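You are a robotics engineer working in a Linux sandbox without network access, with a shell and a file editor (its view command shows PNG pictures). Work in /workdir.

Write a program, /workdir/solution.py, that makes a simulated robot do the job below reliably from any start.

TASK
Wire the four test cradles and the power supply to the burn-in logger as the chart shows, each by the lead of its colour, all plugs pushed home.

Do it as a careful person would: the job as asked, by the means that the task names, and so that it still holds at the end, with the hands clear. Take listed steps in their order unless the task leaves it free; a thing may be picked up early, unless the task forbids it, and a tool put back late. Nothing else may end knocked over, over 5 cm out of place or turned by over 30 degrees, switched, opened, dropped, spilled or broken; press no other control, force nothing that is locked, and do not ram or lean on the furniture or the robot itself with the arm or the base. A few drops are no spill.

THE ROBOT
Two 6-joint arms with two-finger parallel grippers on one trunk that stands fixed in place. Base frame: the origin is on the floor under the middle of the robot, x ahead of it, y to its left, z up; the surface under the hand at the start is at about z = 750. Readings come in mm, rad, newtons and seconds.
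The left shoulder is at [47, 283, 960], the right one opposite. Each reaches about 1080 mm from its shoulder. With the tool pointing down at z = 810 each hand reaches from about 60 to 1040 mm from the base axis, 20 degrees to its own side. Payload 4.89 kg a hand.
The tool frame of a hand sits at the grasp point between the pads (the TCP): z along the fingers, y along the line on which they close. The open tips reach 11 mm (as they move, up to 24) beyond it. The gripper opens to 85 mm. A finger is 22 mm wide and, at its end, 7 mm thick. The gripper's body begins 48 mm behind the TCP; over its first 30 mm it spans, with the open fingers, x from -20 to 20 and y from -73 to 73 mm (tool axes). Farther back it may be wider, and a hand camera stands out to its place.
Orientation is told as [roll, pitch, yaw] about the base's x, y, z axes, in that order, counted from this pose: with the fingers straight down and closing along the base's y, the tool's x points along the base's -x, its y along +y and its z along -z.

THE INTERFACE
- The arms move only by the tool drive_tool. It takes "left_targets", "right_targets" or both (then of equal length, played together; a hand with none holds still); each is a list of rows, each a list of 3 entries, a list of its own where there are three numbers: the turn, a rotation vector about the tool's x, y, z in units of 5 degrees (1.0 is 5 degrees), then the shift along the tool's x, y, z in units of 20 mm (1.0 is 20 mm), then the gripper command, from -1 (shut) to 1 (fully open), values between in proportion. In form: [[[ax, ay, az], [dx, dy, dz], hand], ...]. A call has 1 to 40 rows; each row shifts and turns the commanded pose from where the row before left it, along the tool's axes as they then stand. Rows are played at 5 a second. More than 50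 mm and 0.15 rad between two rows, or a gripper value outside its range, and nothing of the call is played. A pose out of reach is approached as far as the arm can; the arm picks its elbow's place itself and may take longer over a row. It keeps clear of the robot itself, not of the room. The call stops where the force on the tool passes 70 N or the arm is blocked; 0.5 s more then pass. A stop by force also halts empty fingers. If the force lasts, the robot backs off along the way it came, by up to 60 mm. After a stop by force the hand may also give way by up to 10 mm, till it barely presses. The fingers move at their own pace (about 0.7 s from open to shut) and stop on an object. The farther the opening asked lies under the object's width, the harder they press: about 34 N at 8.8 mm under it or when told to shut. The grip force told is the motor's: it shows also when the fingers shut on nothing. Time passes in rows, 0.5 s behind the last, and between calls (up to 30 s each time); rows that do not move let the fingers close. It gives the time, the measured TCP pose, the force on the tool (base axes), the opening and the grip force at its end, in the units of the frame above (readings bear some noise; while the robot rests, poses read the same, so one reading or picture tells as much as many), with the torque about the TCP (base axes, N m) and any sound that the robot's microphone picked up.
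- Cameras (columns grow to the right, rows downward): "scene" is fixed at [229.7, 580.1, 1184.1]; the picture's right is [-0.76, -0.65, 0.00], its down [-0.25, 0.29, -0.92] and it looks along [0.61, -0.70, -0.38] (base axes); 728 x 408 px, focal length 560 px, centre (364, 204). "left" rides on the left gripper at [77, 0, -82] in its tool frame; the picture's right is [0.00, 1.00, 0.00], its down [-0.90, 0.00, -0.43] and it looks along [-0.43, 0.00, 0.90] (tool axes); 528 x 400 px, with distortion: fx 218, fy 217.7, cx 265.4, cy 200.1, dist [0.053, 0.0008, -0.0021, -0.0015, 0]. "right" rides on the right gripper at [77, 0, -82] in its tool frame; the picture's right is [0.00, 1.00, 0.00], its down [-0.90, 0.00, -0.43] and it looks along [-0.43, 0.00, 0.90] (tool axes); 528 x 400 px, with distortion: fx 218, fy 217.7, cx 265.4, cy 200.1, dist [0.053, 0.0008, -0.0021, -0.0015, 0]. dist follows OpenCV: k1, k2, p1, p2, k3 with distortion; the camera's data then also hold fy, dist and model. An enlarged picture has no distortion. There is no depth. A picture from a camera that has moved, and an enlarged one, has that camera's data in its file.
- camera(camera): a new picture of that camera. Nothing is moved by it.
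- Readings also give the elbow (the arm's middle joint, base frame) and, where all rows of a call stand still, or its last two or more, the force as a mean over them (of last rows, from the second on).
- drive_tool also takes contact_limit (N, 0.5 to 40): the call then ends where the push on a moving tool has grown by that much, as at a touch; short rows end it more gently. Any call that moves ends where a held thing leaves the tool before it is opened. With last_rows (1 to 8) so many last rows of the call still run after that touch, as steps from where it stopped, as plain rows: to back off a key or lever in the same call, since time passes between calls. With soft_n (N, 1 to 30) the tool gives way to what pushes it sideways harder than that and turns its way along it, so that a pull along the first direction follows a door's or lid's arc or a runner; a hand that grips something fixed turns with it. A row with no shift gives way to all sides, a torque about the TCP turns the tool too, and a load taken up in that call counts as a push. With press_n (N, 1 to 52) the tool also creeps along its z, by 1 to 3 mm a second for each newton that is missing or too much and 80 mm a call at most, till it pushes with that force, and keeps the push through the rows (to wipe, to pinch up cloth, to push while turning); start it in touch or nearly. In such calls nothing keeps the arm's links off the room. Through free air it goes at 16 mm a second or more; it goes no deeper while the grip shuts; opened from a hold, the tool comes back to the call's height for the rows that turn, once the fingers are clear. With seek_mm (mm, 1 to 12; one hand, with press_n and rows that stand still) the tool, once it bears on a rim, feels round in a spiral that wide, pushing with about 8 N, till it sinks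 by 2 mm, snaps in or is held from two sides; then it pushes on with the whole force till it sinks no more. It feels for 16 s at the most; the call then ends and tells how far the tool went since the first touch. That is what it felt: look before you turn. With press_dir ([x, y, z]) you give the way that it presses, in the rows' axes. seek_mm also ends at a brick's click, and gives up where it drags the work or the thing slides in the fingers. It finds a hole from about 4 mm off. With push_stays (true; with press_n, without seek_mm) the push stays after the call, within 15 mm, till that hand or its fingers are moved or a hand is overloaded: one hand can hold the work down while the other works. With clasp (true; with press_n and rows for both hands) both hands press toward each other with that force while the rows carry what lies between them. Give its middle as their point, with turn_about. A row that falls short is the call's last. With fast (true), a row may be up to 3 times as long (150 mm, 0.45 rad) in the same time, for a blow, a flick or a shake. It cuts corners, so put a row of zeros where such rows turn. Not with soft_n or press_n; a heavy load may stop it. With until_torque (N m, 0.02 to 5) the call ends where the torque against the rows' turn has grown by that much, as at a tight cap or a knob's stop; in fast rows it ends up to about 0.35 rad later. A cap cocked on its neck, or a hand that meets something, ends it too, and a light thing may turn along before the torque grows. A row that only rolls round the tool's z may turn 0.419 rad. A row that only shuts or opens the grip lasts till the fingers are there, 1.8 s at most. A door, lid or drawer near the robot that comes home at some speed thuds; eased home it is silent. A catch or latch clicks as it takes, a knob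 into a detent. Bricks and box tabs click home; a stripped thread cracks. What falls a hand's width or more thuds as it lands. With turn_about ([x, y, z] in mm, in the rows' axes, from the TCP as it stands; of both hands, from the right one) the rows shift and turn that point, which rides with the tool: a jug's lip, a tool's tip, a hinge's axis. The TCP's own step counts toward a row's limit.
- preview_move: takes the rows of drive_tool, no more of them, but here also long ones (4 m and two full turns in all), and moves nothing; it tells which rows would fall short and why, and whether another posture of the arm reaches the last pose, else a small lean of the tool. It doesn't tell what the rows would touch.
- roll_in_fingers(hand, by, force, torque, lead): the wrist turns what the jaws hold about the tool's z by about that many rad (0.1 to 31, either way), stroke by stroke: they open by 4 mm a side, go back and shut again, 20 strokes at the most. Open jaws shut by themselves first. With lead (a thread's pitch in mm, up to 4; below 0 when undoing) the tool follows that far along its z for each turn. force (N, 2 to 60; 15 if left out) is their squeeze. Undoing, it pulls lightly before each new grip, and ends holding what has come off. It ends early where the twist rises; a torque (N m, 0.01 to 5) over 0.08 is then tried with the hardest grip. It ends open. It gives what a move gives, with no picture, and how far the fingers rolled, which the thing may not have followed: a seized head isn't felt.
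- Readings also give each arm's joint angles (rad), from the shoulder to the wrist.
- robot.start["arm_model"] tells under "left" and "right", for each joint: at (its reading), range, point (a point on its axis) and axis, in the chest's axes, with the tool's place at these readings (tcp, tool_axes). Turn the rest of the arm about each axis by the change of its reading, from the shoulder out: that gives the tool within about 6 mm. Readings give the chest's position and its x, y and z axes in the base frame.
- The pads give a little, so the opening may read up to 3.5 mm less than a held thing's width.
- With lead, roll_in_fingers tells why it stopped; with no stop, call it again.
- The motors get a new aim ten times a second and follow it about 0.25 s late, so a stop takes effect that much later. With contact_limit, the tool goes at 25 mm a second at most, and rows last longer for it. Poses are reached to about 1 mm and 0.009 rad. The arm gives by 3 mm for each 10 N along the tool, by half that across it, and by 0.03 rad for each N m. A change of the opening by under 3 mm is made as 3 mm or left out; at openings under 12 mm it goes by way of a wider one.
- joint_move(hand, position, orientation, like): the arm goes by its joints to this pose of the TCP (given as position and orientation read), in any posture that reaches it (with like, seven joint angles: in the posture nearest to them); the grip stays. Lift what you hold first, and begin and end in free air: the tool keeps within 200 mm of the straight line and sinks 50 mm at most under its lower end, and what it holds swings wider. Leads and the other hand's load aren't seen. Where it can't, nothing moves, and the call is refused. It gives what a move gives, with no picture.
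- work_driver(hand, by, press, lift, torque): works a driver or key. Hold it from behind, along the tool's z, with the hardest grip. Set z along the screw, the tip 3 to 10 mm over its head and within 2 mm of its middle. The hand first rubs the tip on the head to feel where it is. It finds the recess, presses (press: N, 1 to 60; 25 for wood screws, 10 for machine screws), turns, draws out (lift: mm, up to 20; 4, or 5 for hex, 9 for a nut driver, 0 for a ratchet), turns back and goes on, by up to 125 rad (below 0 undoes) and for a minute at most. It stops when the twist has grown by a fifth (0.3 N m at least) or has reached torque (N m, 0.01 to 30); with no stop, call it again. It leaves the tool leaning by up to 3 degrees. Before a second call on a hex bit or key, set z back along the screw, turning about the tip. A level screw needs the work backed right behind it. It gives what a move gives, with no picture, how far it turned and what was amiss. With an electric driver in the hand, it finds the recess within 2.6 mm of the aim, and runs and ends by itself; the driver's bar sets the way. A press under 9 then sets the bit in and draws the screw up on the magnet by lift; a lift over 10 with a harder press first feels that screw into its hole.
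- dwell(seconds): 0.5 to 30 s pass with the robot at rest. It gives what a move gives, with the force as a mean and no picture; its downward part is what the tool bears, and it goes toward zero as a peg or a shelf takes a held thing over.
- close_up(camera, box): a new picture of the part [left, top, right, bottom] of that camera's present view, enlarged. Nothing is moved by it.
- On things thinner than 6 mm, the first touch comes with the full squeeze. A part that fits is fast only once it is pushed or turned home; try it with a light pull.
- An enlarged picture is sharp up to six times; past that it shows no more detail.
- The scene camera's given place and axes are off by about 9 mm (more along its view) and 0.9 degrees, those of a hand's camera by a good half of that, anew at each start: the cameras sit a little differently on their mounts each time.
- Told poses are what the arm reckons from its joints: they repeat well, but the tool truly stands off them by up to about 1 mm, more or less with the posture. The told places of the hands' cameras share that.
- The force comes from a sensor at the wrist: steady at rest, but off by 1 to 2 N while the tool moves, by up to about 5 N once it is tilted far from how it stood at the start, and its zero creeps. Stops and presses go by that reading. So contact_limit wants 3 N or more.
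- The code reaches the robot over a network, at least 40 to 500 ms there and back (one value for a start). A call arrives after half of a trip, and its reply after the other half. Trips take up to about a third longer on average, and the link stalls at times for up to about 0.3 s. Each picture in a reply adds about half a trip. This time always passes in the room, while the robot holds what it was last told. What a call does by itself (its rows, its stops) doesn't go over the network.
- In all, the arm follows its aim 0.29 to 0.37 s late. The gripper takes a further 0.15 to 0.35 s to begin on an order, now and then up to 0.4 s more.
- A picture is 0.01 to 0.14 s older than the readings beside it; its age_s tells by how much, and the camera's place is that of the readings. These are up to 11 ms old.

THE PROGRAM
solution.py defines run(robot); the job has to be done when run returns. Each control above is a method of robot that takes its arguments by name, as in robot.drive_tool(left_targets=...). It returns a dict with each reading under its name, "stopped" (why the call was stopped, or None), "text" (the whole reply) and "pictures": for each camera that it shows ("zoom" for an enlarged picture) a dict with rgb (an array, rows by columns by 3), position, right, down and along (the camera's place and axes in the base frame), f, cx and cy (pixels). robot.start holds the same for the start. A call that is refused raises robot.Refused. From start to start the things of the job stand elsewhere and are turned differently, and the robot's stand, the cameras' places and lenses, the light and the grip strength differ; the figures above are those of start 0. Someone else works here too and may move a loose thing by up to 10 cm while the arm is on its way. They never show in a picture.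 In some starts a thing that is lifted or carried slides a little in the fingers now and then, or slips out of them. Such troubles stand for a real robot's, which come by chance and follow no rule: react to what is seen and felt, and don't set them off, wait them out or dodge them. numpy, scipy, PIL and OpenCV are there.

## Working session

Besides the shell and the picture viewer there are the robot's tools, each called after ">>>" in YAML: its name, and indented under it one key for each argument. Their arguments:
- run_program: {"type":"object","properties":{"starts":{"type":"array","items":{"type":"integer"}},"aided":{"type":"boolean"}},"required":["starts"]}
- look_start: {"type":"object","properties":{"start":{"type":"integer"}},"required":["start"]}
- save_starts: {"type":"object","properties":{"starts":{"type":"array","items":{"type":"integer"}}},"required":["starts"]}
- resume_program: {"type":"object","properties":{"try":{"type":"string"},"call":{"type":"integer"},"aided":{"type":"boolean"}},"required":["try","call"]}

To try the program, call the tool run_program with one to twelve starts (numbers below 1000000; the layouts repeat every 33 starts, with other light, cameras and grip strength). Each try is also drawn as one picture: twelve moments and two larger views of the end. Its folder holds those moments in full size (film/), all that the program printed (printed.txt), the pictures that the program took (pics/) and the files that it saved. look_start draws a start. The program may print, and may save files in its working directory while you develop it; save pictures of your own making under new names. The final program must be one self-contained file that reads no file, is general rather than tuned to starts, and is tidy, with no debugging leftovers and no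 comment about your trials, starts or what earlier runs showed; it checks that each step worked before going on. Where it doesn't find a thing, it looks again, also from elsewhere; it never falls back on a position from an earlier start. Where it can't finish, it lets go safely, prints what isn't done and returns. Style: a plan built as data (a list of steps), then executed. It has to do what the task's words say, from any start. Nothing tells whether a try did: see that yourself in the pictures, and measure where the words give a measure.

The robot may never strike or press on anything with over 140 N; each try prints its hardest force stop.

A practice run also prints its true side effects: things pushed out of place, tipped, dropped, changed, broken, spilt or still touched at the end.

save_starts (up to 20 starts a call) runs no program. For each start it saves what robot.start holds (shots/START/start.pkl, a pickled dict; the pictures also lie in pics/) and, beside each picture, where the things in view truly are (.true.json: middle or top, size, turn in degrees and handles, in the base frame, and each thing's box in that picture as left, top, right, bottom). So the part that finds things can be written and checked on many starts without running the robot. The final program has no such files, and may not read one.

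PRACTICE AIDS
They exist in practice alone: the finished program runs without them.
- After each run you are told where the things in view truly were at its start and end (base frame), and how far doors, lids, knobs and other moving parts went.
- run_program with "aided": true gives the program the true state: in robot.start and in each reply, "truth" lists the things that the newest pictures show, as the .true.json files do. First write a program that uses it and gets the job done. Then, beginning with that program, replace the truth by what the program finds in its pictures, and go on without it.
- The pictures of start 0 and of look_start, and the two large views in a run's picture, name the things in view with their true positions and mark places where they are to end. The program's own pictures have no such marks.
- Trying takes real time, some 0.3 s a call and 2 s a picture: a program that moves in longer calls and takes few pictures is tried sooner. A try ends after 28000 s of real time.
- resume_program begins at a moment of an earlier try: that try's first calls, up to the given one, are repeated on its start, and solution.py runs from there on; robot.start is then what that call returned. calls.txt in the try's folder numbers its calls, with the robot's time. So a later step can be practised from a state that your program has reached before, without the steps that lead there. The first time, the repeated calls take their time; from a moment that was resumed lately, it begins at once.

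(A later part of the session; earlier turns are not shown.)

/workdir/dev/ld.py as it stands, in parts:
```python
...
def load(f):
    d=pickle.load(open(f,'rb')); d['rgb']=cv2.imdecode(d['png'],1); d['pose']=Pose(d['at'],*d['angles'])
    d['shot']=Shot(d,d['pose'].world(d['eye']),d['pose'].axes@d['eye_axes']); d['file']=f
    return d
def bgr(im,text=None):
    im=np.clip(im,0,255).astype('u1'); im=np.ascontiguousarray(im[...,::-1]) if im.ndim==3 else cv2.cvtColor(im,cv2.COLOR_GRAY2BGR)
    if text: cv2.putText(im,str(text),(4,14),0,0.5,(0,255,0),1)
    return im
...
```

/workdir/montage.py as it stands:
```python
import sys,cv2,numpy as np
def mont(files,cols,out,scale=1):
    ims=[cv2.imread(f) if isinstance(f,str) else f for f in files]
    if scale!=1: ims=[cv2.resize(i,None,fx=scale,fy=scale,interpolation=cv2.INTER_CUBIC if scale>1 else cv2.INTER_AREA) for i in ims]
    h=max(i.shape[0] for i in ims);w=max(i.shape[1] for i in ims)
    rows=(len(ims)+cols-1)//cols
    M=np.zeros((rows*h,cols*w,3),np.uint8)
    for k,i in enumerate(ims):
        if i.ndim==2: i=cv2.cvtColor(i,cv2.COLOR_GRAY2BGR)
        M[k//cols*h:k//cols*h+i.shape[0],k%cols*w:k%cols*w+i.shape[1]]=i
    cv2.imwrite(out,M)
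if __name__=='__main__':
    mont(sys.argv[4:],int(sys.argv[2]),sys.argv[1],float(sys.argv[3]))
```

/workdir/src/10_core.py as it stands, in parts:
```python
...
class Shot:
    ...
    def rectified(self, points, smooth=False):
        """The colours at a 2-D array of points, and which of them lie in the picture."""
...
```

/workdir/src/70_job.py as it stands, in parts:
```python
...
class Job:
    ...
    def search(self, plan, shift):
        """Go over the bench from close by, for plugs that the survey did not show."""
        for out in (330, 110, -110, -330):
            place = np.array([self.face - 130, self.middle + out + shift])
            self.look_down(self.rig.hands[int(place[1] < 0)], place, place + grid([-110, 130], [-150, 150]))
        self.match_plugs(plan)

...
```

>>> run_program:
  starts: [34,36,40,41,42,43,44,48,49,52,59,65]
  aided: true

```text
start 34: the program ran to its end; ended at 697 s after 304 calls; force stops 0; side effects: none; picture: runs/015_start34/film.png
truly, at the start (base frame, mm): black lead middle [815.0, 6.0, 752.0]; round black plug middle [831.0, 227.0, 754.0], turned -4.0 degrees; round black plug middle [798.0, -215.0, 754.0], turned 176.0 degrees; red lead middle [776.0, -114.0, 753.0]; narrow red plug middle [741.0, 102.0, 755.0], turned 18.0 degrees; wide red plug middle [784.0, -335.0, 754.0], turned -179.0 degrees; blue lead middle [773.0, 84.0, 752.0]; narrow blue plug middle [818.0, 299.0, 754.0], turned -12.0 degrees; wide blue plug middle [727.0, -133.0, 754.0], turned 168.0 degrees; yellow lead middle [670.0, -135.0, 753.0]; wide yellow plug middle [629.0, 81.0, 754.0], turned 1.0 degrees; narrow yellow plug middle [712.0, -350.0, 754.0], turned -169.0 degrees; white lead middle [662.0,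 10.0, 752.0]; wide white plug middle [674.0, 229.0, 754.0], turned -3.0 degrees; narrow white plug middle [649.0, -208.0, 754.0], turned -175.0 degrees; scroll wheel middle [921.0, 210.0, 830.0], turned to -0.0 degrees (shut 0.0, open 360.0)
truly, at the end (base frame, mm): black lead middle [766.0, 165.0, 767.0]; round black plug middle [842.0, 310.0, 792.0], turned -90.0 degrees; round black plug middle [842.0, 5.0, 792.0], turned -91.0 degrees; red lead middle [757.0, 56.0, 769.0]; narrow red plug middle [840.0, 210.0, 791.0], turned -90.0 degrees; wide red plug middle [841.0, -78.0, 792.0], turned -90.0 degrees; blue lead middle [746.0, 59.0, 768.0]; narrow blue plug middle [840.0, 105.0, 792.0], turned -91.0 degrees; wide blue plug middle [841.0, -39.0, 792.0], turned -90.0 degrees; yellow lead middle [728.0, -215.0, 771.0]; wide yellow plug middle [841.0, -156.0, 792.0], turned -90.0 degrees; narrow yellow plug middle [840.0, -255.0, 792.0], turned -90.0 degrees; white lead middle [740.0, -239.0, 769.0]; wide white plug middle [841.0, -117.0, 792.0], turned -90.0 degrees; narrow white plug middle [840.0, -360.0, 792.0], turned -90.0 degrees; scroll wheel middle [921.0, 210.0, 830.0], turned to -0.0 degrees (shut 0.0, open 360.0)
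truly, parts that move: scroll wheel turns from 0 (shut) to 360 (open) degrees: -0 at the start, -0 to -0 on the way, -0 at the end; right mouse button turns from 0 (shut) to 1 (open) degrees: -0 at the start, -0 to -0 on the way, -0 at the end; left mouse button turns from 0 (shut) to 1 (open) degrees: -0 at the start, -0 to -0 on the way, -0 at the end

start 36: the program ran to its end; ended at 904 s after 470 calls; force stops 0; side effects: none; picture: runs/015_start36/film.png
truly, at the start (base frame, mm): black lead middle [793.0, 33.0, 753.0]; round black plug middle [782.0, 254.0, 754.0], turned 4.0 degrees; round black plug middle [805.0, -188.0, 755.0], turned -175.0 degrees; red lead middle [775.0, -57.0, 752.0]; narrow red plug middle [746.0, 160.0, 754.0], turned 15.0 degrees; wide red plug middle [792.0, -278.0, 754.0], turned 179.0 degrees; blue lead middle [727.0, -2.0, 752.0]; narrow blue plug middle [720.0, 219.0, 754.0], turned 2.0 degrees; wide blue plug middle [733.0, -223.0, 754.0], turned -178.0 degrees; yellow lead middle [778.0, -156.0, 753.0]; wide yellow plug middle [822.0, 58.0, 754.0], turned -8.0 degrees; narrow yellow plug middle [756.0, -369.0, 754.0], turned -170.0 degrees; white lead middle [645.0, -73.0, 752.0]; wide white plug middle [678.0, 146.0, 754.0], turned -8.0 degrees; narrow white plug middle [613.0, -291.0, 754.0], turned 172.0 degrees; scroll wheel middle [920.0, -255.0, 830.0], turned to -0.0 degrees (shut 0.0, open 360.0)
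truly, at the end (base frame, mm): black lead middle [784.0, 128.0, 768.0]; round black plug middle [841.0, 309.0, 792.0], turned -87.0 degrees; round black plug middle [841.0, 4.0, 791.0], turned -87.0 degrees; red lead middle [755.0, 63.0, 767.0]; narrow red plug middle [840.0, 209.0, 792.0], turned -90.0 degrees; wide red plug middle [841.0, -78.0, 792.0], turned -90.0 degrees; blue lead middle [751.0, -8.0, 770.0]; narrow blue plug middle [840.0, 104.0, 792.0], turned -90.0 degrees; wide blue plug middle [841.0, -39.0, 792.0], turned -89.0 degrees; yellow lead middle [689.0, -206.0, 763.0]; wide yellow plug middle [730.0, -145.0, 760.0], turned -144.0 degrees; narrow yellow plug middle [840.0, -255.0, 791.0], turned -90.0 degrees; white lead middle [752.0, -211.0, 771.0]; wide white plug middle [841.0, -117.0, 792.0], turned -91.0 degrees; narrow white plug middle [840.0, -360.0, 792.0], turned -92.0 degrees; scroll wheel middle [921.0, 210.0, 830.0], turned to -0.0 degrees (shut 0.0, open 360.0)
truly, parts that move: scroll wheel turns from 0 (shut) to 360 (open) degrees: -0 at the start, -0 to -0 on the way, -0 at the end; right mouse button turns from 0 (shut) to 1 (open) degrees: -0 at the start, -0 to -0 on the way, -0 at the end; left mouse button turns from 0 (shut) to 1 (open) degrees: -0 at the start, -0 to -0 on the way, -0 at the end; yellow thumb button slides from 0 (shut) to 1 (open) mm: -0 at the start, -0 to -0 on the way, -0 at the end
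not done: the wide yellow plug is not in its socket

start 40: the program ran to its end; ended at 467 s after 241 calls; force stops 0; side effects: none; picture: runs/015_start40/film.png
truly, at the start (base frame, mm): black lead middle [830.0, -38.0, 752.0]; round black plug middle [828.0, 184.0, 754.0], turned 0.0 degrees; round black plug middle [832.0, -260.0, 754.0], turned -180.0 degrees; red lead middle [796.0, 29.0, 752.0]; narrow red plug middle [816.0, 248.0, 754.0], turned -5.0 degrees; wide red plug middle [776.0, -192.0, 754.0], turned 175.0 degrees; blue lead middle [723.0, 62.0, 752.0]; narrow blue plug middle [715.0, 282.0, 754.0], turned 2.0 degrees; wide blue plug middle [730.0, -160.0, 754.0], turned -178.0 degrees; yellow lead middle [683.0, -185.0, 752.0]; wide yellow plug middle [710.0, 35.0, 754.0], turned -7.0 degrees; narrow yellow plug middle [656.0, -404.0, 754.0], turned 176.0 degrees; white lead middle [661.0, -90.0, 753.0]; wide white plug middle [637.0, 130.0, 754.0], turned 5.0 degrees; narrow white plug middle [723.0, -298.0, 754.0], turned -152.0 degrees; scroll wheel middle [920.0, -360.0, 830.0], turned to -0.0 degrees (shut 0.0, open 360.0)
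truly, at the end (base frame, mm): black lead middle [758.0, 155.0, 770.0]; round black plug middle [842.0, 310.0, 792.0], turned -90.0 degrees; round black plug middle [842.0, 5.0, 792.0], turned -90.0 degrees; red lead middle [755.0, 64.0, 767.0]; narrow red plug middle [840.0, 209.0, 792.0], turned -90.0 degrees; wide red plug middle [841.0, -79.0, 792.0], turned -90.0 degrees; blue lead middle [742.0, 43.0, 770.0]; narrow blue plug middle [840.0, 105.0, 792.0], turned -90.0 degrees; wide blue plug middle [841.0, -39.0, 792.0], turned -90.0 degrees; yellow lead middle [733.0, -191.0, 769.0]; wide yellow plug middle [841.0, -156.0, 792.0], turned -90.0 degrees; narrow yellow plug middle [840.0, -255.0, 792.0], turned -90.0 degrees; white lead middle [741.0, -241.0, 770.0]; wide white plug middle [841.0, -117.0, 792.0], turned -90.0 degrees; narrow white plug middle [840.0, -360.0, 792.0], turned -90.0 degrees; scroll wheel middle [921.0, 210.0, 830.0], turned to -0.0 degrees (shut 0.0, open 360.0)
truly, parts that move: scroll wheel turns from 0 (shut) to 360 (open) degrees: -0 at the start, -0 to -0 on the way, -0 at the end; right mouse button turns from 0 (shut) to 1 (open) degrees: -0 at the start, -0 to -0 on the way, -0 at the end; left mouse button turns from 0 (shut) to 1 (open) degrees: -0 at the start, -0 to -0 on the way, -0 at the end; yellow thumb button slides from 0 (shut) to 1 (open) mm: -0 at the start, -0 to -0 on the way, -0 at the end

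start 41: the program ran to its end; ended at 617 s after 308 calls; force stops 0; side effects: none; picture: runs/015_start41/film.png
truly, at the start (base frame, mm): black lead middle [874.0, 36.0, 752.0]; round black plug middle [878.0, 258.0, 754.0], turned -1.0 degrees; round black plug middle [871.0, -186.0, 754.0], turned 179.0 degrees; red lead middle [851.0, -61.0, 752.0]; narrow red plug middle [859.0, 159.0, 754.0], turned 1.0 degrees; wide red plug middle [834.0, -282.0, 754.0], turned 175.0 degrees; blue lead middle [790.0, 7.0, 752.0]; narrow blue plug middle [797.0, 228.0, 754.0], turned -2.0 degrees; wide blue plug middle [782.0, -214.0, 754.0], turned 178.0 degrees; yellow lead middle [752.0, -218.0, 753.0]; wide yellow plug middle [693.0, -7.0, 754.0], turned 14.0 degrees; narrow yellow plug middle [796.0, -432.0, 754.0], turned -165.0 degrees; white lead middle [724.0, -5.0, 752.0]; wide white plug middle [714.0, 214.0, 754.0], turned -2.0 degrees; narrow white plug middle [710.0, -221.0, 754.0], turned -180.0 degrees
truly, at the end (base frame, mm): black lead middle [832.0, 106.0, 774.0]; round black plug middle [892.0, 260.0, 792.0], turned -90.0 degrees; round black plug middle [892.0, -45.0, 792.0], turned -93.0 degrees; red lead middle [802.0, 14.0, 768.0]; narrow red plug middle [890.0, 159.0, 792.0], turned -88.0 degrees; wide red plug middle [891.0, -128.0, 792.0], turned -90.0 degrees; blue lead middle [785.0, -8.0, 770.0]; narrow blue plug middle [890.0, 55.0, 792.0], turned -90.0 degrees; wide blue plug middle [891.0, -89.0, 792.0], turned -90.0 degrees; yellow lead middle [778.0, -268.0, 771.0]; wide yellow plug middle [891.0, -206.0, 792.0], turned -90.0 degrees; narrow yellow plug middle [890.0, -306.0, 791.0], turned -87.0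 degrees; white lead middle [791.0, -287.0, 769.0]; wide white plug middle [891.0, -167.0, 792.0], turned -90.0 degrees; narrow white plug middle [890.0, -411.0, 792.0], turned -90.0 degrees; scroll wheel middle [971.0, 160.0, 830.0], turned to -0.0 degrees (shut 0.0, open 360.0)
truly, parts that move: scroll wheel turns from 0 (shut) to 360 (open) degrees: -0 at the start, -0 to -0 on the way, -0 at the end; right mouse button turns from 0 (shut) to 1 (open) degrees: -0 at the start, -0 to -0 on the way, -0 at the end; left mouse button turns from 0 (shut) to 1 (open) degrees: -0 at the start, -0 to -0 on the way, -0 at the end

start 42: the program ran to its end; ended at 557 s after 281 calls; force stops 0; side effects: none; picture: runs/015_start42/film.png
truly, at the start (base frame, mm): black lead middle [787.0, 165.0, 752.0]; round black plug middle [789.0, 386.0, 754.0], turned -1.0 degrees; round black plug middle [786.0, -54.0, 754.0], turned -170.0 degrees; red lead middle [762.0, 12.0, 753.0]; narrow red plug middle [756.0, 232.0, 754.0], turned 1.0 degrees; wide red plug middle [766.0, -210.0, 754.0], turned -178.0 degrees; blue lead middle [792.0, 73.0, 753.0]; narrow blue plug middle [773.0, 292.0, 754.0], turned 5.0 degrees; wide blue plug middle [807.0, -148.0, 754.0], turned -176.0 degrees; yellow lead middle [765.0, -114.0, 752.0]; wide yellow plug middle [705.0, 100.0, 754.0], turned 15.0 degrees; narrow yellow plug middle [825.0, -326.0, 754.0], turned -164.0 degrees; white lead middle [698.0, -41.0, 752.0]; wide white plug middle [673.0, 179.0, 754.0], turned 7.0 degrees; narrow white plug middle [724.0, -260.0, 754.0], turned -173.0 degrees; scroll wheel middle [920.0, -260.0, 830.0], turned to -0.0 degrees (shut 0.0, open 360.0)
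truly, at the end (base frame, mm): black lead middle [776.0, 261.0, 768.0]; round black plug middle [842.0, 410.0, 792.0], turned -90.0 degrees; round black plug middle [842.0, 104.0, 792.0], turned -89.0 degrees; red lead middle [743.0, -61.0, 765.0]; narrow red plug middle [741.0, 15.0, 756.0], turned -84.0 degrees; wide red plug middle [841.0, 20.0, 792.0], turned -86.0 degrees; blue lead middle [781.0, 71.0, 775.0]; narrow blue plug middle [840.0, 204.0, 792.0], turned -90.0 degrees; wide blue plug middle [841.0, 60.0, 792.0], turned -89.0 degrees; yellow lead middle [747.0, -98.0, 767.0]; wide yellow plug middle [841.0, -56.0, 792.0], turned -90.0 degrees; narrow yellow plug middle [840.0, -155.0, 792.0], turned -89.0 degrees; white lead middle [745.0, -126.0, 769.0]; wide white plug middle [841.0, -17.0, 792.0], turned -90.0 degrees; narrow white plug middle [840.0, -260.0, 792.0], turned -90.0 degrees; scroll wheel middle [920.0, -155.0, 830.0], turned to -0.0 degrees (shut 0.0, open 360.0)
truly, parts that move: scroll wheel turns from 0 (shut) to 360 (open) degrees: -0 at the start, -0 to -0 on the way, -0 at the end; right mouse button turns from 0 (shut) to 1 (open) degrees: -0 at the start, -0 to -0 on the way, -0 at the end; left mouse button turns from 0 (shut) to 1 (open) degrees: -0 at the start, -0 to -0 on the way, -0 at the end; yellow thumb button slides from 0 (shut) to 1 (open) mm: -0 at the start, -0 to -0 on the way, -0 at the end

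start 43: the program ran to its end; ended at 759 s after 377 calls; force stops 0; side effects: none; picture: runs/015_start43/film.png
truly, at the start (base frame, mm): black lead middle [884.0, -157.0, 752.0]; round black plug middle [882.0, 65.0, 754.0], turned 0.0 degrees; round black plug middle [884.0, -379.0, 754.0], turned -179.0 degrees; red lead middle [859.0, -227.0, 752.0]; narrow red plug middle [869.0, -8.0, 754.0], turned 1.0 degrees; wide red plug middle [845.0, -447.0, 754.0], turned 178.0 degrees; blue lead middle [830.0, -64.0, 753.0]; narrow blue plug middle [784.0, 152.0, 754.0], turned 12.0 degrees; wide blue plug middle [856.0, -282.0, 757.0], turned 173.0 degrees; yellow lead middle [733.0, -258.0, 753.0]; wide yellow plug middle [759.0, -38.0, 754.0], turned -4.0 degrees; narrow yellow plug middle [710.0, -477.0, 754.0], turned 175.0 degrees; white lead middle [749.0, -145.0, 752.0]; wide white plug middle [723.0, 75.0, 754.0], turned 6.0 degrees; narrow white plug middle [774.0, -364.0, 754.0], turned -173.0 degrees; scroll wheel middle [970.0, -460.0, 830.0], turned to -0.0 degrees (shut 0.0, open 360.0)
truly, at the end (base frame, mm): black lead middle [808.0, 55.0, 769.0]; round black plug middle [892.0, 210.0, 792.0], turned -90.0 degrees; round black plug middle [892.0, -95.0, 792.0], turned -90.0 degrees; red lead middle [819.0, -49.0, 766.0]; narrow red plug middle [889.0, 109.0, 791.0], turned -86.0 degrees; wide red plug middle [890.0, -180.0, 791.0], turned -85.0 degrees; blue lead middle [791.0, -97.0, 770.0]; narrow blue plug middle [890.0, 4.0, 792.0], turned -89.0 degrees; wide blue plug middle [891.0, -139.0, 793.0], turned -89.0 degrees; yellow lead middle [816.0, -246.0, 775.0]; wide yellow plug middle [891.0, -255.0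, 792.0], turned -94.0 degrees; narrow yellow plug middle [890.0, -355.0, 792.0], turned -90.0 degrees; white lead middle [792.0, -306.0, 767.0]; wide white plug middle [817.0, -183.0, 763.0], turned -137.0 degrees; narrow white plug middle [890.0, -460.0, 792.0], turned -90.0 degrees; scroll wheel middle [970.0, 110.0, 830.0], turned to -0.0 degrees (shut 0.0, open 360.0)
truly, parts that move: scroll wheel turns from 0 (shut) to 360 (open) degrees: -0 at the start, -0 to -0 on the way, -0 at the end; right mouse button turns from 0 (shut) to 1 (open) degrees: -0 at the start, -0 to -0 on the way, -0 at the end; left mouse button turns from 0 (shut) to 1 (open) degrees: -0 at the start, -0 to -0 on the way, -0 at the end; yellow thumb button slides from 0 (shut) to 1 (open) mm: -0 at the start, -0 to -0 on the way, -0 at the end
not done: the wide red plug is not in its socket

start 44: the program ran to its end; ended at 1036 s after 516 calls; force stops 0; side effects: none; picture: runs/015_start44/film.png
truly, at the start (base frame, mm): black lead middle [873.0, -71.0, 753.0]; round black plug middle [860.0, 150.0, 754.0], turned 3.0 degrees; round black plug middle [878.0, -292.0, 754.0], turned -178.0 degrees; red lead middle [869.0, -133.0, 752.0]; narrow red plug middle [894.0, 85.0, 754.0], turned -10.0 degrees; wide red plug middle [863.0, -355.0, 754.0], turned 179.0 degrees; blue lead middle [795.0, 50.0, 752.0]; narrow blue plug middle [799.0, 271.0, 754.0], turned -1.0 degrees; wide blue plug middle [790.0, -171.0, 754.0], turned 179.0 degrees; yellow lead middle [772.0, -156.0, 755.0]; wide yellow plug middle [767.0, 51.0, 755.0], turned 22.0 degrees; narrow yellow plug middle [745.0, -366.0, 754.0], turned -171.0 degrees; white lead middle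 [738.0, -58.0, 752.0]; wide white plug middle [683.0, 157.0, 754.0], turned 14.0 degrees; narrow white plug middle [791.0, -271.0, 754.0], turned -172.0 degrees
truly, at the end (base frame, mm): black lead middle [810.0, 100.0, 769.0]; round black plug middle [892.0, 260.0, 792.0], turned -90.0 degrees; round black plug middle [892.0, -45.0, 792.0], turned -90.0 degrees; red lead middle [795.0, -100.0, 770.0]; narrow red plug middle [727.0, -124.0, 758.0], turned -171.0 degrees; wide red plug middle [891.0, -128.0, 791.0], turned -92.0 degrees; blue lead middle [801.0, 18.0, 766.0]; narrow blue plug middle [890.0, 55.0, 792.0], turned -92.0 degrees; wide blue plug middle [891.0, -89.0, 792.0], turned -90.0 degrees; yellow lead middle [784.0, -231.0, 772.0]; wide yellow plug middle [891.0, -206.0, 792.0], turned -91.0 degrees; narrow yellow plug middle [890.0, -305.0, 792.0], turned -90.0 degrees; white lead middle [790.0, -291.0, 770.0]; wide white plug middle [891.0, -167.0, 792.0], turned -90.0 degrees; narrow white plug middle [889.0, -410.0, 791.0], turned -91.0 degrees; scroll wheel middle [970.0, -305.0, 830.0], turned to -0.0 degrees (shut 0.0, open 360.0)
truly, parts that move: scroll wheel turns from 0 (shut) to 360 (open) degrees: -0 at the start, -0 to -0 on the way, -0 at the end; right mouse button turns from 0 (shut) to 1 (open) degrees: -0 at the start, -0 to -0 on the way, -0 at the end; left mouse button turns from 0 (shut) to 1 (open) degrees: -0 at the start, -0 to -0 on the way, -0 at the end
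not done: the narrow red plug is not in its socket

start 48: the program ran to its end; ended at 578 s after 259 calls; force stops 0; side effects: none; picture: runs/015_start48/film.png
truly, at the start (base frame, mm): black lead middle [878.0, -90.0, 752.0]; round black plug middle [879.0, 132.0, 754.0], turned 0.0 degrees; round black plug middle [877.0, -312.0, 754.0], turned 180.0 degrees; red lead middle [859.0, -170.0, 752.0]; narrow red plug middle [871.0, 50.0, 754.0], turned -3.0 degrees; wide red plug middle [847.0, -391.0, 754.0], turned 177.0 degrees; blue lead middle [801.0, -43.0, 752.0]; narrow blue plug middle [801.0, 177.0, 754.0], turned 0.0 degrees; wide blue plug middle [800.0, -265.0, 754.0], turned 180.0 degrees; yellow lead middle [727.0, -158.0, 752.0]; wide yellow plug middle [747.0, 59.0, 754.0], turned 10.0 degrees; narrow yellow plug middle [714.0, -375.0, 754.0], turned 174.0 degrees; white lead middle [755.0, -134.0, 753.0]; wide white plug middle [700.0, 80.0, 754.0], turned 9.0 degrees; narrow white plug middle [805.0, -348.0, 754.0], turned -166.0 degrees; scroll wheel middle [971.0, 160.0, 830.0], turned to -0.0 degrees (shut 0.0, open 360.0)
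truly, at the end (base frame, mm): black lead middle [808.0, 104.0, 769.0]; round black plug middle [892.0, 259.0, 791.0], turned -89.0 degrees; round black plug middle [892.0, -45.0, 792.0], turned -90.0 degrees; red lead middle [806.0, 8.0, 768.0]; narrow red plug middle [890.0, 159.0, 792.0], turned -89.0 degrees; wide red plug middle [891.0, -128.0, 792.0], turned -90.0 degrees; blue lead middle [797.0, -29.0, 767.0]; narrow blue plug middle [890.0, 55.0, 792.0], turned -91.0 degrees; wide blue plug middle [891.0, -89.0, 792.0], turned -90.0 degrees; yellow lead middle [791.0, -226.0, 770.0]; wide yellow plug middle [891.0, -206.0, 792.0], turned -90.0 degrees; narrow yellow plug middle [889.0, -305.0, 791.0], turned -91.0 degrees; white lead middle [791.0, -287.0, 770.0]; wide white plug middle [891.0, -167.0, 792.0], turned -90.0 degrees; narrow white plug middle [890.0, -410.0, 791.0], turned -91.0 degrees; scroll wheel middle [971.0, 160.0, 830.0], turned to -0.0 degrees (shut 0.0, open 360.0)
truly, parts that move: scroll wheel turns from 0 (shut) to 360 (open) degrees: -0 at the start, -0 to -0 on the way, -0 at the end; right mouse button turns from 0 (shut) to 1 (open) degrees: -0 at the start, -0 to -0 on the way, -0 at the end; left mouse button turns from 0 (shut) to 1 (open) degrees: -0 at the start, -0 to -0 on the way, -0 at the end

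start 49: the program ran to its end; ended at 1050 s after 505 calls; force stops 0; side effects: none; picture: runs/015_start49/film.png
truly, at the start (base frame, mm): black lead middle [863.0, 7.0, 752.0]; round black plug middle [873.0, 229.0, 754.0], turned -3.0 degrees; round black plug middle [852.0, -214.0, 754.0], turned 177.0 degrees; red lead middle [804.0, -223.0, 752.0]; narrow red plug middle [828.0, -4.0, 754.0], turned -6.0 degrees; wide red plug middle [780.0, -443.0, 754.0], turned 174.0 degrees; blue lead middle [800.0, -48.0, 753.0]; narrow blue plug middle [798.0, 173.0, 754.0], turned 0.0 degrees; wide blue plug middle [806.0, -269.0, 757.0], turned -178.0 degrees; yellow lead middle [773.0, -150.0, 753.0]; wide yellow plug middle [730.0, 55.0, 755.0], turned 36.0 degrees; narrow yellow plug middle [767.0, -367.0, 754.0], turned -177.0 degrees; white lead middle [747.0, -53.0, 752.0]; wide white plug middle [752.0, 161.0, 754.0], turned 13.0 degrees; narrow white plug middle [743.0, -268.0, 754.0], turned -178.0 degrees; scroll wheel middle [970.0, -305.0, 830.0], turned to -0.0 degrees (shut 0.0, open 360.0)
truly, at the end (base frame, mm): black lead middle [808.0, 100.0, 771.0]; round black plug middle [892.0, 259.0, 792.0], turned -89.0 degrees; round black plug middle [891.0, -45.0, 791.0], turned -91.0 degrees; red lead middle [793.0, -117.0, 770.0]; narrow red plug middle [783.0, 52.0, 756.0], turned -10.0 degrees; wide red plug middle [891.0, -128.0, 792.0], turned -89.0 degrees; blue lead middle [767.0, -51.0, 762.0]; narrow blue plug middle [799.0, 83.0, 755.0], turned -70.0 degrees; wide blue plug middle [891.0, -90.0, 792.0], turned -88.0 degrees; yellow lead middle [794.0, -208.0, 772.0]; wide yellow plug middle [891.0, -206.0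, 792.0], turned -90.0 degrees; narrow yellow plug middle [890.0, -305.0, 792.0], turned -91.0 degrees; white lead middle [805.0, -263.0, 769.0]; wide white plug middle [891.0, -167.0, 792.0], turned -91.0 degrees; narrow white plug middle [890.0, -410.0, 792.0], turned -90.0 degrees; scroll wheel middle [971.0, 160.0, 830.0], turned to -0.0 degrees (shut 0.0, open 360.0)
truly, parts that move: scroll wheel turns from 0 (shut) to 360 (open) degrees: -0 at the start, -0 to -0 on the way, -0 at the end; right mouse button turns from 0 (shut) to 1 (open) degrees: -0 at the start, -0 to -0 on the way, -0 at the end; left mouse button turns from 0 (shut) to 1 (open) degrees: -0 at the start, -0 to -0 on the way, -0 at the end
not done: the narrow red plug is not in its socket

start 52: the program ran to its end; ended at 453 s after 238 calls; force stops 0; side effects: none; picture: runs/015_start52/film.png
truly, at the start (base frame, mm): black lead middle [825.0, 73.0, 752.0]; round black plug middle [828.0, 295.0, 754.0], turned -1.0 degrees; round black plug middle [823.0, -149.0, 754.0], turned 179.0 degrees; red lead middle [781.0, -92.0, 752.0]; narrow red plug middle [780.0, 128.0, 754.0], turned 0.0 degrees; wide red plug middle [782.0, -314.0, 754.0], turned -180.0 degrees; blue lead middle [741.0, 113.0, 752.0]; narrow blue plug middle [731.0, 333.0, 754.0], turned 3.0 degrees; wide blue plug middle [751.0, -108.0, 754.0], turned -177.0 degrees; yellow lead middle [699.0, -65.0, 752.0]; wide yellow plug middle [653.0, 152.0, 754.0], turned 12.0 degrees; narrow yellow plug middle [743.0, -281.0, 754.0], turned -168.0 degrees; white lead middle [721.0, 15.0, 752.0]; wide white plug middle [706.0, 236.0, 754.0], turned 3.0 degrees; narrow white plug middle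 [752.0, -203.0, 754.0], turned -168.0 degrees; scroll wheel middle [921.0, 260.0, 830.0], turned to -0.0 degrees (shut 0.0, open 360.0)
truly, at the end (base frame, mm): black lead middle [764.0, 204.0, 767.0]; round black plug middle [842.0, 360.0, 792.0], turned -90.0 degrees; round black plug middle [842.0, 55.0, 792.0], turned -90.0 degrees; red lead middle [753.0, 100.0, 768.0]; narrow red plug middle [839.0, 256.0, 792.0], turned -78.0 degrees; wide red plug middle [841.0, -28.0, 792.0], turned -89.0 degrees; blue lead middle [765.0, 30.0, 780.0]; narrow blue plug middle [840.0, 154.0, 792.0], turned -90.0 degrees; wide blue plug middle [841.0, 10.0, 792.0], turned -90.0 degrees; yellow lead middle [728.0, -165.0, 771.0]; wide yellow plug middle [841.0, -106.0, 792.0], turned -90.0 degrees; narrow yellow plug middle [840.0, -205.0, 792.0], turned -90.0 degrees; white lead middle [743.0, -179.0, 769.0]; wide white plug middle [841.0, -67.0, 792.0], turned -90.0 degrees; narrow white plug middle [840.0, -310.0, 792.0], turned -90.0 degrees; scroll wheel middle [921.0, 260.0, 830.0], turned to -0.0 degrees (shut 0.0, open 360.0)
truly, parts that move: scroll wheel turns from 0 (shut) to 360 (open) degrees: -0 at the start, -0 to -0 on the way, -0 at the end; right mouse button turns from 0 (shut) to 1 (open) degrees: -0 at the start, -0 to -0 on the way, -0 at the end; yellow thumb button slides from 0 (shut) to 1 (open) mm: -0 at the start, -0 to -0 on the way, -0 at the end; left mouse button turns from 0 (shut) to 1 (open) degrees: -0 at the start, -0 to -0 on the way, -0 at the end

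start 59: the program ran to its end; ended at 1597 s after 660 calls; force stops 0; side effects: none; picture: runs/015_start59/film.png
truly, at the start (base frame, mm): black lead middle [799.0, 25.0, 754.0]; round black plug middle [799.0, 246.0, 754.0], turned 0.0 degrees; round black plug middle [827.0, -193.0, 754.0], turned -163.0 degrees; red lead middle [798.0, -164.0, 753.0]; narrow red plug middle [820.0, 54.0, 755.0], turned -8.0 degrees; wide red plug middle [780.0, -384.0, 754.0], turned 175.0 degrees; blue lead middle [804.0, -51.0, 754.0]; narrow blue plug middle [820.0, 168.0, 754.0], turned -4.0 degrees; wide blue plug middle [818.0, -268.0, 755.0], turned -163.0 degrees; yellow lead middle [726.0, -75.0, 752.0]; wide yellow plug middle [720.0, 147.0, 754.0], turned 2.0 degrees; narrow yellow plug middle [732.0, -295.0, 754.0], turned -178.0 degrees; white lead middle [689.0, 84.0, 752.0]; wide white plug middle [736.0, 301.0, 754.0], turned -12.0 degrees; narrow white plug middle [643.0, -131.0, 754.0], turned 168.0 degrees; scroll wheel middle [921.0, 210.0, 830.0], turned to -0.0 degrees (shut 0.0, open 360.0)
truly, at the end (base frame, mm): black lead middle [765.0, 147.0, 771.0]; round black plug middle [842.0, 309.0, 792.0], turned -89.0 degrees; round black plug middle [841.0, 5.0, 792.0], turned -91.0 degrees; red lead middle [753.0, 19.0, 768.0]; narrow red plug middle [787.0, 201.0, 763.0], turned -51.0 degrees; wide red plug middle [841.0, -79.0, 792.0], turned -89.0 degrees; blue lead middle [762.0, 6.0, 773.0]; narrow blue plug middle [840.0, 105.0, 792.0], turned -91.0 degrees; wide blue plug middle [841.0, -39.0, 792.0], turned -89.0 degrees; yellow lead middle [763.0, -155.0, 773.0]; wide yellow plug middle [841.0, -156.0, 792.0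], turned -91.0 degrees; narrow yellow plug middle [840.0, -255.0, 792.0], turned -90.0 degrees; white lead middle [758.0, -211.0, 770.0]; wide white plug middle [840.0, -116.0, 792.0], turned -93.0 degrees; narrow white plug middle [840.0, -360.0, 792.0], turned -91.0 degrees; scroll wheel middle [921.0, 210.0, 830.0], turned to -0.0 degrees (shut 0.0, open 360.0)
truly, parts that move: scroll wheel turns from 0 (shut) to 360 (open) degrees: -0 at the start, -0 to -0 on the way, -0 at the end; right mouse button turns from 0 (shut) to 1 (open) degrees: -0 at the start, -0 to -0 on the way, -0 at the end; yellow thumb button slides from 0 (shut) to 1 (open) mm: -0 at the start, -0 to -0 on the way, -0 at the end; left mouse button turns from 0 (shut) to 1 (open) degrees: -0 at the start, -0 to -0 on the way, -0 at the end
not done: the narrow red plug is not in its socket

start 65: the program ran to its end; ended at 584 s after 298 calls; force stops 0; side effects: none; picture: runs/015_start65/film.png
truly, at the start (base frame, mm): black lead middle [771.0, 106.0, 753.0]; round black plug middle [785.0, 326.0, 754.0], turned 2.0 degrees; round black plug middle [715.0, -106.0, 754.0], turned 159.0 degrees; red lead middle [812.0, 28.0, 753.0]; narrow red plug middle [816.0, 248.0, 754.0], turned -2.0 degrees; wide red plug middle [832.0, -191.0, 754.0], turned -167.0 degrees; blue lead middle [810.0, -50.0, 752.0]; narrow blue plug middle [828.0, 169.0, 754.0], turned -5.0 degrees; wide blue plug middle [786.0, -269.0, 754.0], turned 175.0 degrees; yellow lead middle [754.0, 13.0, 752.0]; wide yellow plug middle [754.0, 234.0, 754.0], turned 0.0 degrees; narrow yellow plug middle [753.0, -208.0, 754.0], turned 180.0 degrees; white lead middle [657.0, 90.0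, 752.0]; wide white plug middle [677.0, 311.0, 754.0], turned -5.0 degrees; narrow white plug middle [638.0, -129.0, 754.0], turned 175.0 degrees; scroll wheel middle [920.0, -310.0, 830.0], turned to -0.0 degrees (shut 0.0, open 360.0)
truly, at the end (base frame, mm): black lead middle [756.0, 197.0, 772.0]; round black plug middle [841.0, 359.0, 792.0], turned -87.0 degrees; round black plug middle [841.0, 56.0, 792.0], turned -93.0 degrees; red lead middle [747.0, 109.0, 768.0]; narrow red plug middle [837.0, 254.0, 790.0], turned -72.0 degrees; wide red plug middle [841.0, -28.0, 792.0], turned -90.0 degrees; blue lead middle [740.0, 51.0, 769.0]; narrow blue plug middle [840.0, 155.0, 792.0], turned -91.0 degrees; wide blue plug middle [841.0, 11.0, 792.0], turned -90.0 degrees; yellow lead middle [733.0, -128.0, 769.0]; wide yellow plug middle [841.0, -106.0, 792.0], turned -90.0 degrees; narrow yellow plug middle [840.0, -206.0, 791.0], turned -89.0 degrees; white lead middle [740.0, -193.0, 769.0]; wide white plug middle [840.0, -67.0, 792.0], turned -90.0 degrees; narrow white plug middle [840.0, -310.0, 792.0], turned -90.0 degrees; scroll wheel middle [921.0, 260.0, 830.0], turned to -0.0 degrees (shut 0.0, open 360.0)
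truly, parts that move: scroll wheel turns from 0 (shut) to 360 (open) degrees: -0 at the start, -0 to -0 on the way, -0 at the end; right mouse button turns from 0 (shut) to 1 (open) degrees: -0 at the start, -0 to -0 on the way, -0 at the end; left mouse button turns from 0 (shut) to 1 (open) degrees: -0 at the start, -0 to -0 on the way, -0 at the end; yellow thumb button slides from 0 (shut) to 1 (open) mm: -0 at the start, -0 to -0 on the way, -0 at the end
```

```bash
cd /workdir; python sm.py 'runs/015_*'; grep -l BUG runs/015_*/log.txt
```

```text
34: Bn+r10 Kr+ KlFr17POPh~~h~:NOTIN#71 Kl+ Bw+ Rw+ Yn+ Wn+ Rn+!h~~h~#223 Ww+ Yw+
36: Kr+ Rn+ Yn+ Rw+ Kl+ YwFr6:HELD#132 Bn+ Wn+ Ww+^ Bws#216 Bw+ Ywc#254 Ywcr7#271 YwF(8.8)eT#288 YwF(8.8)eT#306 YwF(8.8)eT#324 YwF(8.8)eT#342 YwF(9.2)eT#360 YwF(8.8)eT#378 YwF(8.8)^eT#396 YwF(8.8)r10eT#414 YwF(8.8)^eT#432 YwF(8.8)r13eT#450
40: Rw+ Kl+r17 Rn+ Wn+ Bn+ Kr+ Bw+ Yn+ Yw+^ Ww+
41: Rn+r10 Rw+ Kl+r15 Bn+ Bw+ Yn+ Krc#153 KrF(14.0)#171 KrF(14.0)#189 Kr+e#207 Wn+^ Wws^#249 Ww+ Yw+
42: Bn+^ Bw+ Kl+ Yn+r15 RnF:SLIP#115 Kr+ Wn+ Rn+^ Rw+^ Yw+POPh~~h#218 Ww+
43: Kl+r19e#25 Rn+r10 Kr+e#71 BnF^:MISS#94 Bn+ Wn+ Rws#147 RwFh~h:NOTIN#165 Bw+ Yn+ Yws#246 Yw+ Ww+ RwF!POP:HELD#305 RwF!:SLIP#326 RwF^!:GONE#353 RwF^!:GONE#359 RwFr10!:GONE#365 RwF^!:GONE#371
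44: Kl+r10 Bn+h#45 BwF^:MET#71 Wn+ Krc#103 Kr+^ Rw+r13h~#144 Rncr7#176 Rns!#194 RnF(9.4)^T#213 RnF(9.4)^eT#231 Bw+ Yn+ Ww+ Yw+^ RnF(9.4)r13eT#334 RnF(9.0)eT#354 RnF(9.0)eT#372 RnF(9.0)r6eT#390 RnF(9.0)eT#408 RnF(9.0)r10eT#426 RnF(9.4)T#444 RnF(9.0)T#462 RnF(9.0)r6T#480 RnF(9.0)r6T#498
48: Rw+ Kl+r17e#48 Rn+ Wn+h~#94 Bn+ Kr+e#146 Bw+ Yn+h#191 Yw+ Ww+
49: Kr+ Kl+r15 BnF^:SLIP#69 Bns#91 Bn+ Bw+h~#131 Yn+ Wn+ Ww+^ Yw+ Rw+ RnF(9.2)^eT#266 RnFPOP:HELD#284 RnF(8.7)eT#303 RnF(8.7)eT#321 RnF(8.7)eT#339 RnF(8.7)eT#357 RnF(8.7)eT#375 RnF(9.2)eT#393 RnF(9.2)r6eT#411 RnF(8.7)r10eT#429 RnF(8.7)^eT#447 RnF(8.7)r13eT#465 RnF(9.2)r15eT#485
52: Rn+ Kl+r17 Kr+ Bn+ Wn+ Bw+^ Rw+ Yn+ Ww+^ Yw+
59: Kl+ KrF^:MET#45 BwFr13h~h~:NOTIN#58 Wn+ Bw+h#126 Yn+ Yw+ Rw+ BnF(9.3)r6et#215 BnF(8.7)eT#234 BnF(8.7)eT#253 BnF(8.7)eT#271 BnF(8.7)eT#289 Ww+ Rnsr17t#329 RnF(9.3)eT#350 RnF(9.3)^eT#368 RnF(8.7)r10et#386 Bn+ Krs^#427 Kr+ RnF(15.5)r10#465 RnF(14.3)#483 RnF(15.2)#501 RnFTHUDTHUD:SLIP#519 RnF(15.5)^#541 RnF(15.2)#558 RnFh~~h:NOTIN#575 RnFh~h~:NOTIN#618
65: Kr+ Rn+r13 Bn+r17h#70 Rw+ Bw+ Yn+h~#144 Kl+ Yws^:HELD#194 Wn+ Ww+^ Yws:HELD#258 Yw+^
```

```bash
cd /workdir; cat dev/vf.py; python dev/vf.py 015 4 36:132 36:254 36:271 36:288 36:306 36:324 36:342 36:360 44:176 44:194 44:213 44:231 44:334 44:354 44:372 44:444 49:266 49:303 49:321 49:339
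```

```text
exec(open('/workdir/dev/ld.py').read())
import re
# usage: vf.py RUNPREFIX cols start:call ...   close picture of that attempt, with plug and fingers; robot at the bottom
ims=[]
for a in sys.argv[3:]:
    st,n=a.split(':'); run='runs/%s_start%s'%(sys.argv[1],st)
    L=open(run+'/log.txt').read(); blk=L[L.index('=== #%s '%n):]; blk=blk[:blk.find('\n===',5)] if '\n===' in blk[5:] else blk
    pic=re.search(r'pic (p\d+_look_closely_.)',blk)
    if not pic: continue
    d=load(run+'/'+pic[1]+'.pk'); im=bgr(d['rgb']); sh=d['shot']
    def poly(P,c): cv2.polylines(im,[np.round(sh.project(np.array(P))*16).astype('i4')],True,c,1,cv2.LINE_AA,4)
    m=re.search(r'> close (.)-(\w+)\((\S+),(\S+),(\S+)\|(\d.\d+)( EDGE)?',blk); txt=''
    if m:
        k=dict(w=WIDE,n=NARROW,r=ROUND)[m[1]]; w=9 if m[7] else k.width; txt=m[1]+' '+m[6]+(m[7] or '')
        P=placed([[0,w/2],[-k.length,w/2],[-k.length,-w/2],[0,-w/2],[k.shell+4,0]],np.array([float(m[3]),float(m[4])]),float(m[5]))
        poly(np.c_[P,[754.5]*5],(255,0,255))
        g=re.findall(r'> grip \S+ (\w+) (\w+) w(\d+) open(\S+) \[(.*?)\] \[(.*?)\]',blk[m.end():])
        if g:
            g=g[-1]; pose=Pose(np.array(g[4].split(),float),*np.array(g[5].split(),float)); txt+=' %s r%.0f p%.0f'%(g[1],*pose.angles[:2])
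            for s in (1,-1): poly(pose.world([[x,s*(float(g[3])/2+y),finger_length(float(g[2]))] for x,y in ((-11,0),(11,0),(11,7),(-11,7))]),(255,255,0))
    im=np.ascontiguousarray(im[::-1,::-1][30:370,50:478]); r=re.search(r'!!! do: (.*)',blk)
    cv2.putText(im,a+' '+txt,(4,14),0,0.5,(0,255,0),1); cv2.putText(im,r[1] if r else '',(4,332),0,0.5,(0,255,0),1); ims.append(im)
mont(ims,int(sys.argv[2]),'v/a.png',0.93)
```

View /workdir/v/a.png

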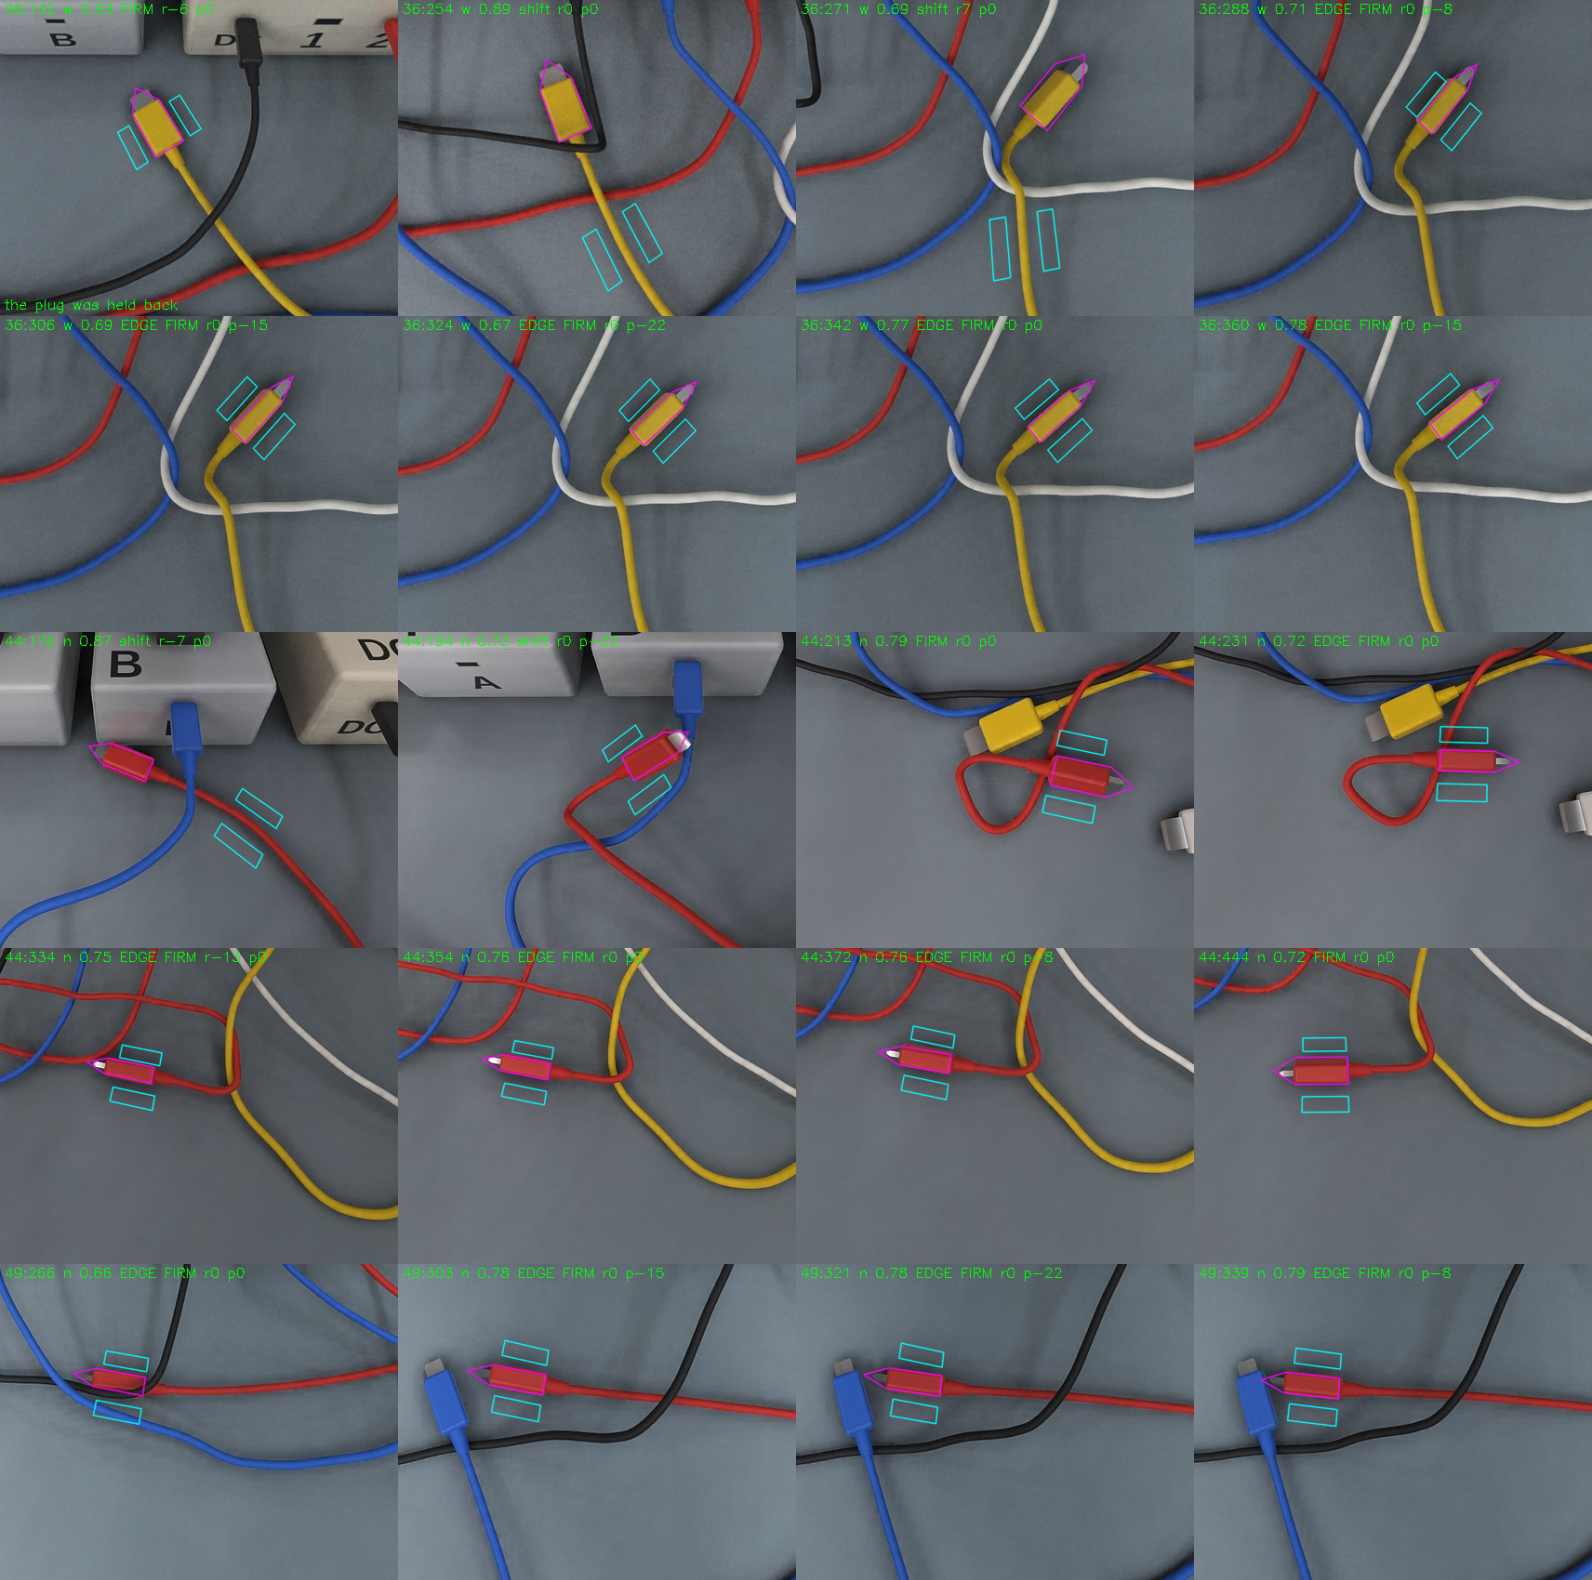

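```bash
cd /workdir; cat > dev/ov.py <<'E'
exec(open('/workdir/dev/ld.py').read())
import re
# usage: ov.py RUN cols scale start:call ...  top view stitched from the survey pictures at or before that call
ims=[]
for a in sys.argv[4:]:
    st,n=a.split(':'); run='runs/%s_start%s'%(sys.argv[1],st)
    fs=sorted(glob.glob(run+'/p*_survey_?.pk'),key=lambda f:int(re.search(r'/p(\d+)_',f)[1])); fs=[f for f in fs if int(re.search(r'/p(\d+)_',f)[1])<=int(n)][-2:]
    ds=[load(f) for f in fs]; mid=np.mean([d['shot'].eye for d in ds],0); face=mid[0]+175
    X,Y=np.meshgrid(face+25-np.arange(310.),mid[1]+520-np.arange(1040.),indexing='ij'); P=np.dstack([X,Y,np.full(X.shape,754.)])
    out=np.zeros(X.shape+(3,),'f4'); best=np.full(X.shape,1e9)
    for d in ds:
        rgb,seen=d['shot'].rectified(P); dist=np.hypot(X-d['shot'].eye[0],Y-d['shot'].eye[1]); use=seen&(dist<best); out[use]=rgb[use]; best[use]=dist[use]
    ims.append(bgr(out*1.25,a))
mont(ims,int(sys.argv[2]),'v/a.png',float(sys.argv[3]))
E
python dev/ov.py 015 2 0.9 34:25 36:25 41:25 42:25 43:25 44:25 48:25 49:25 59:25 65:25
```

```text
(no output)
```

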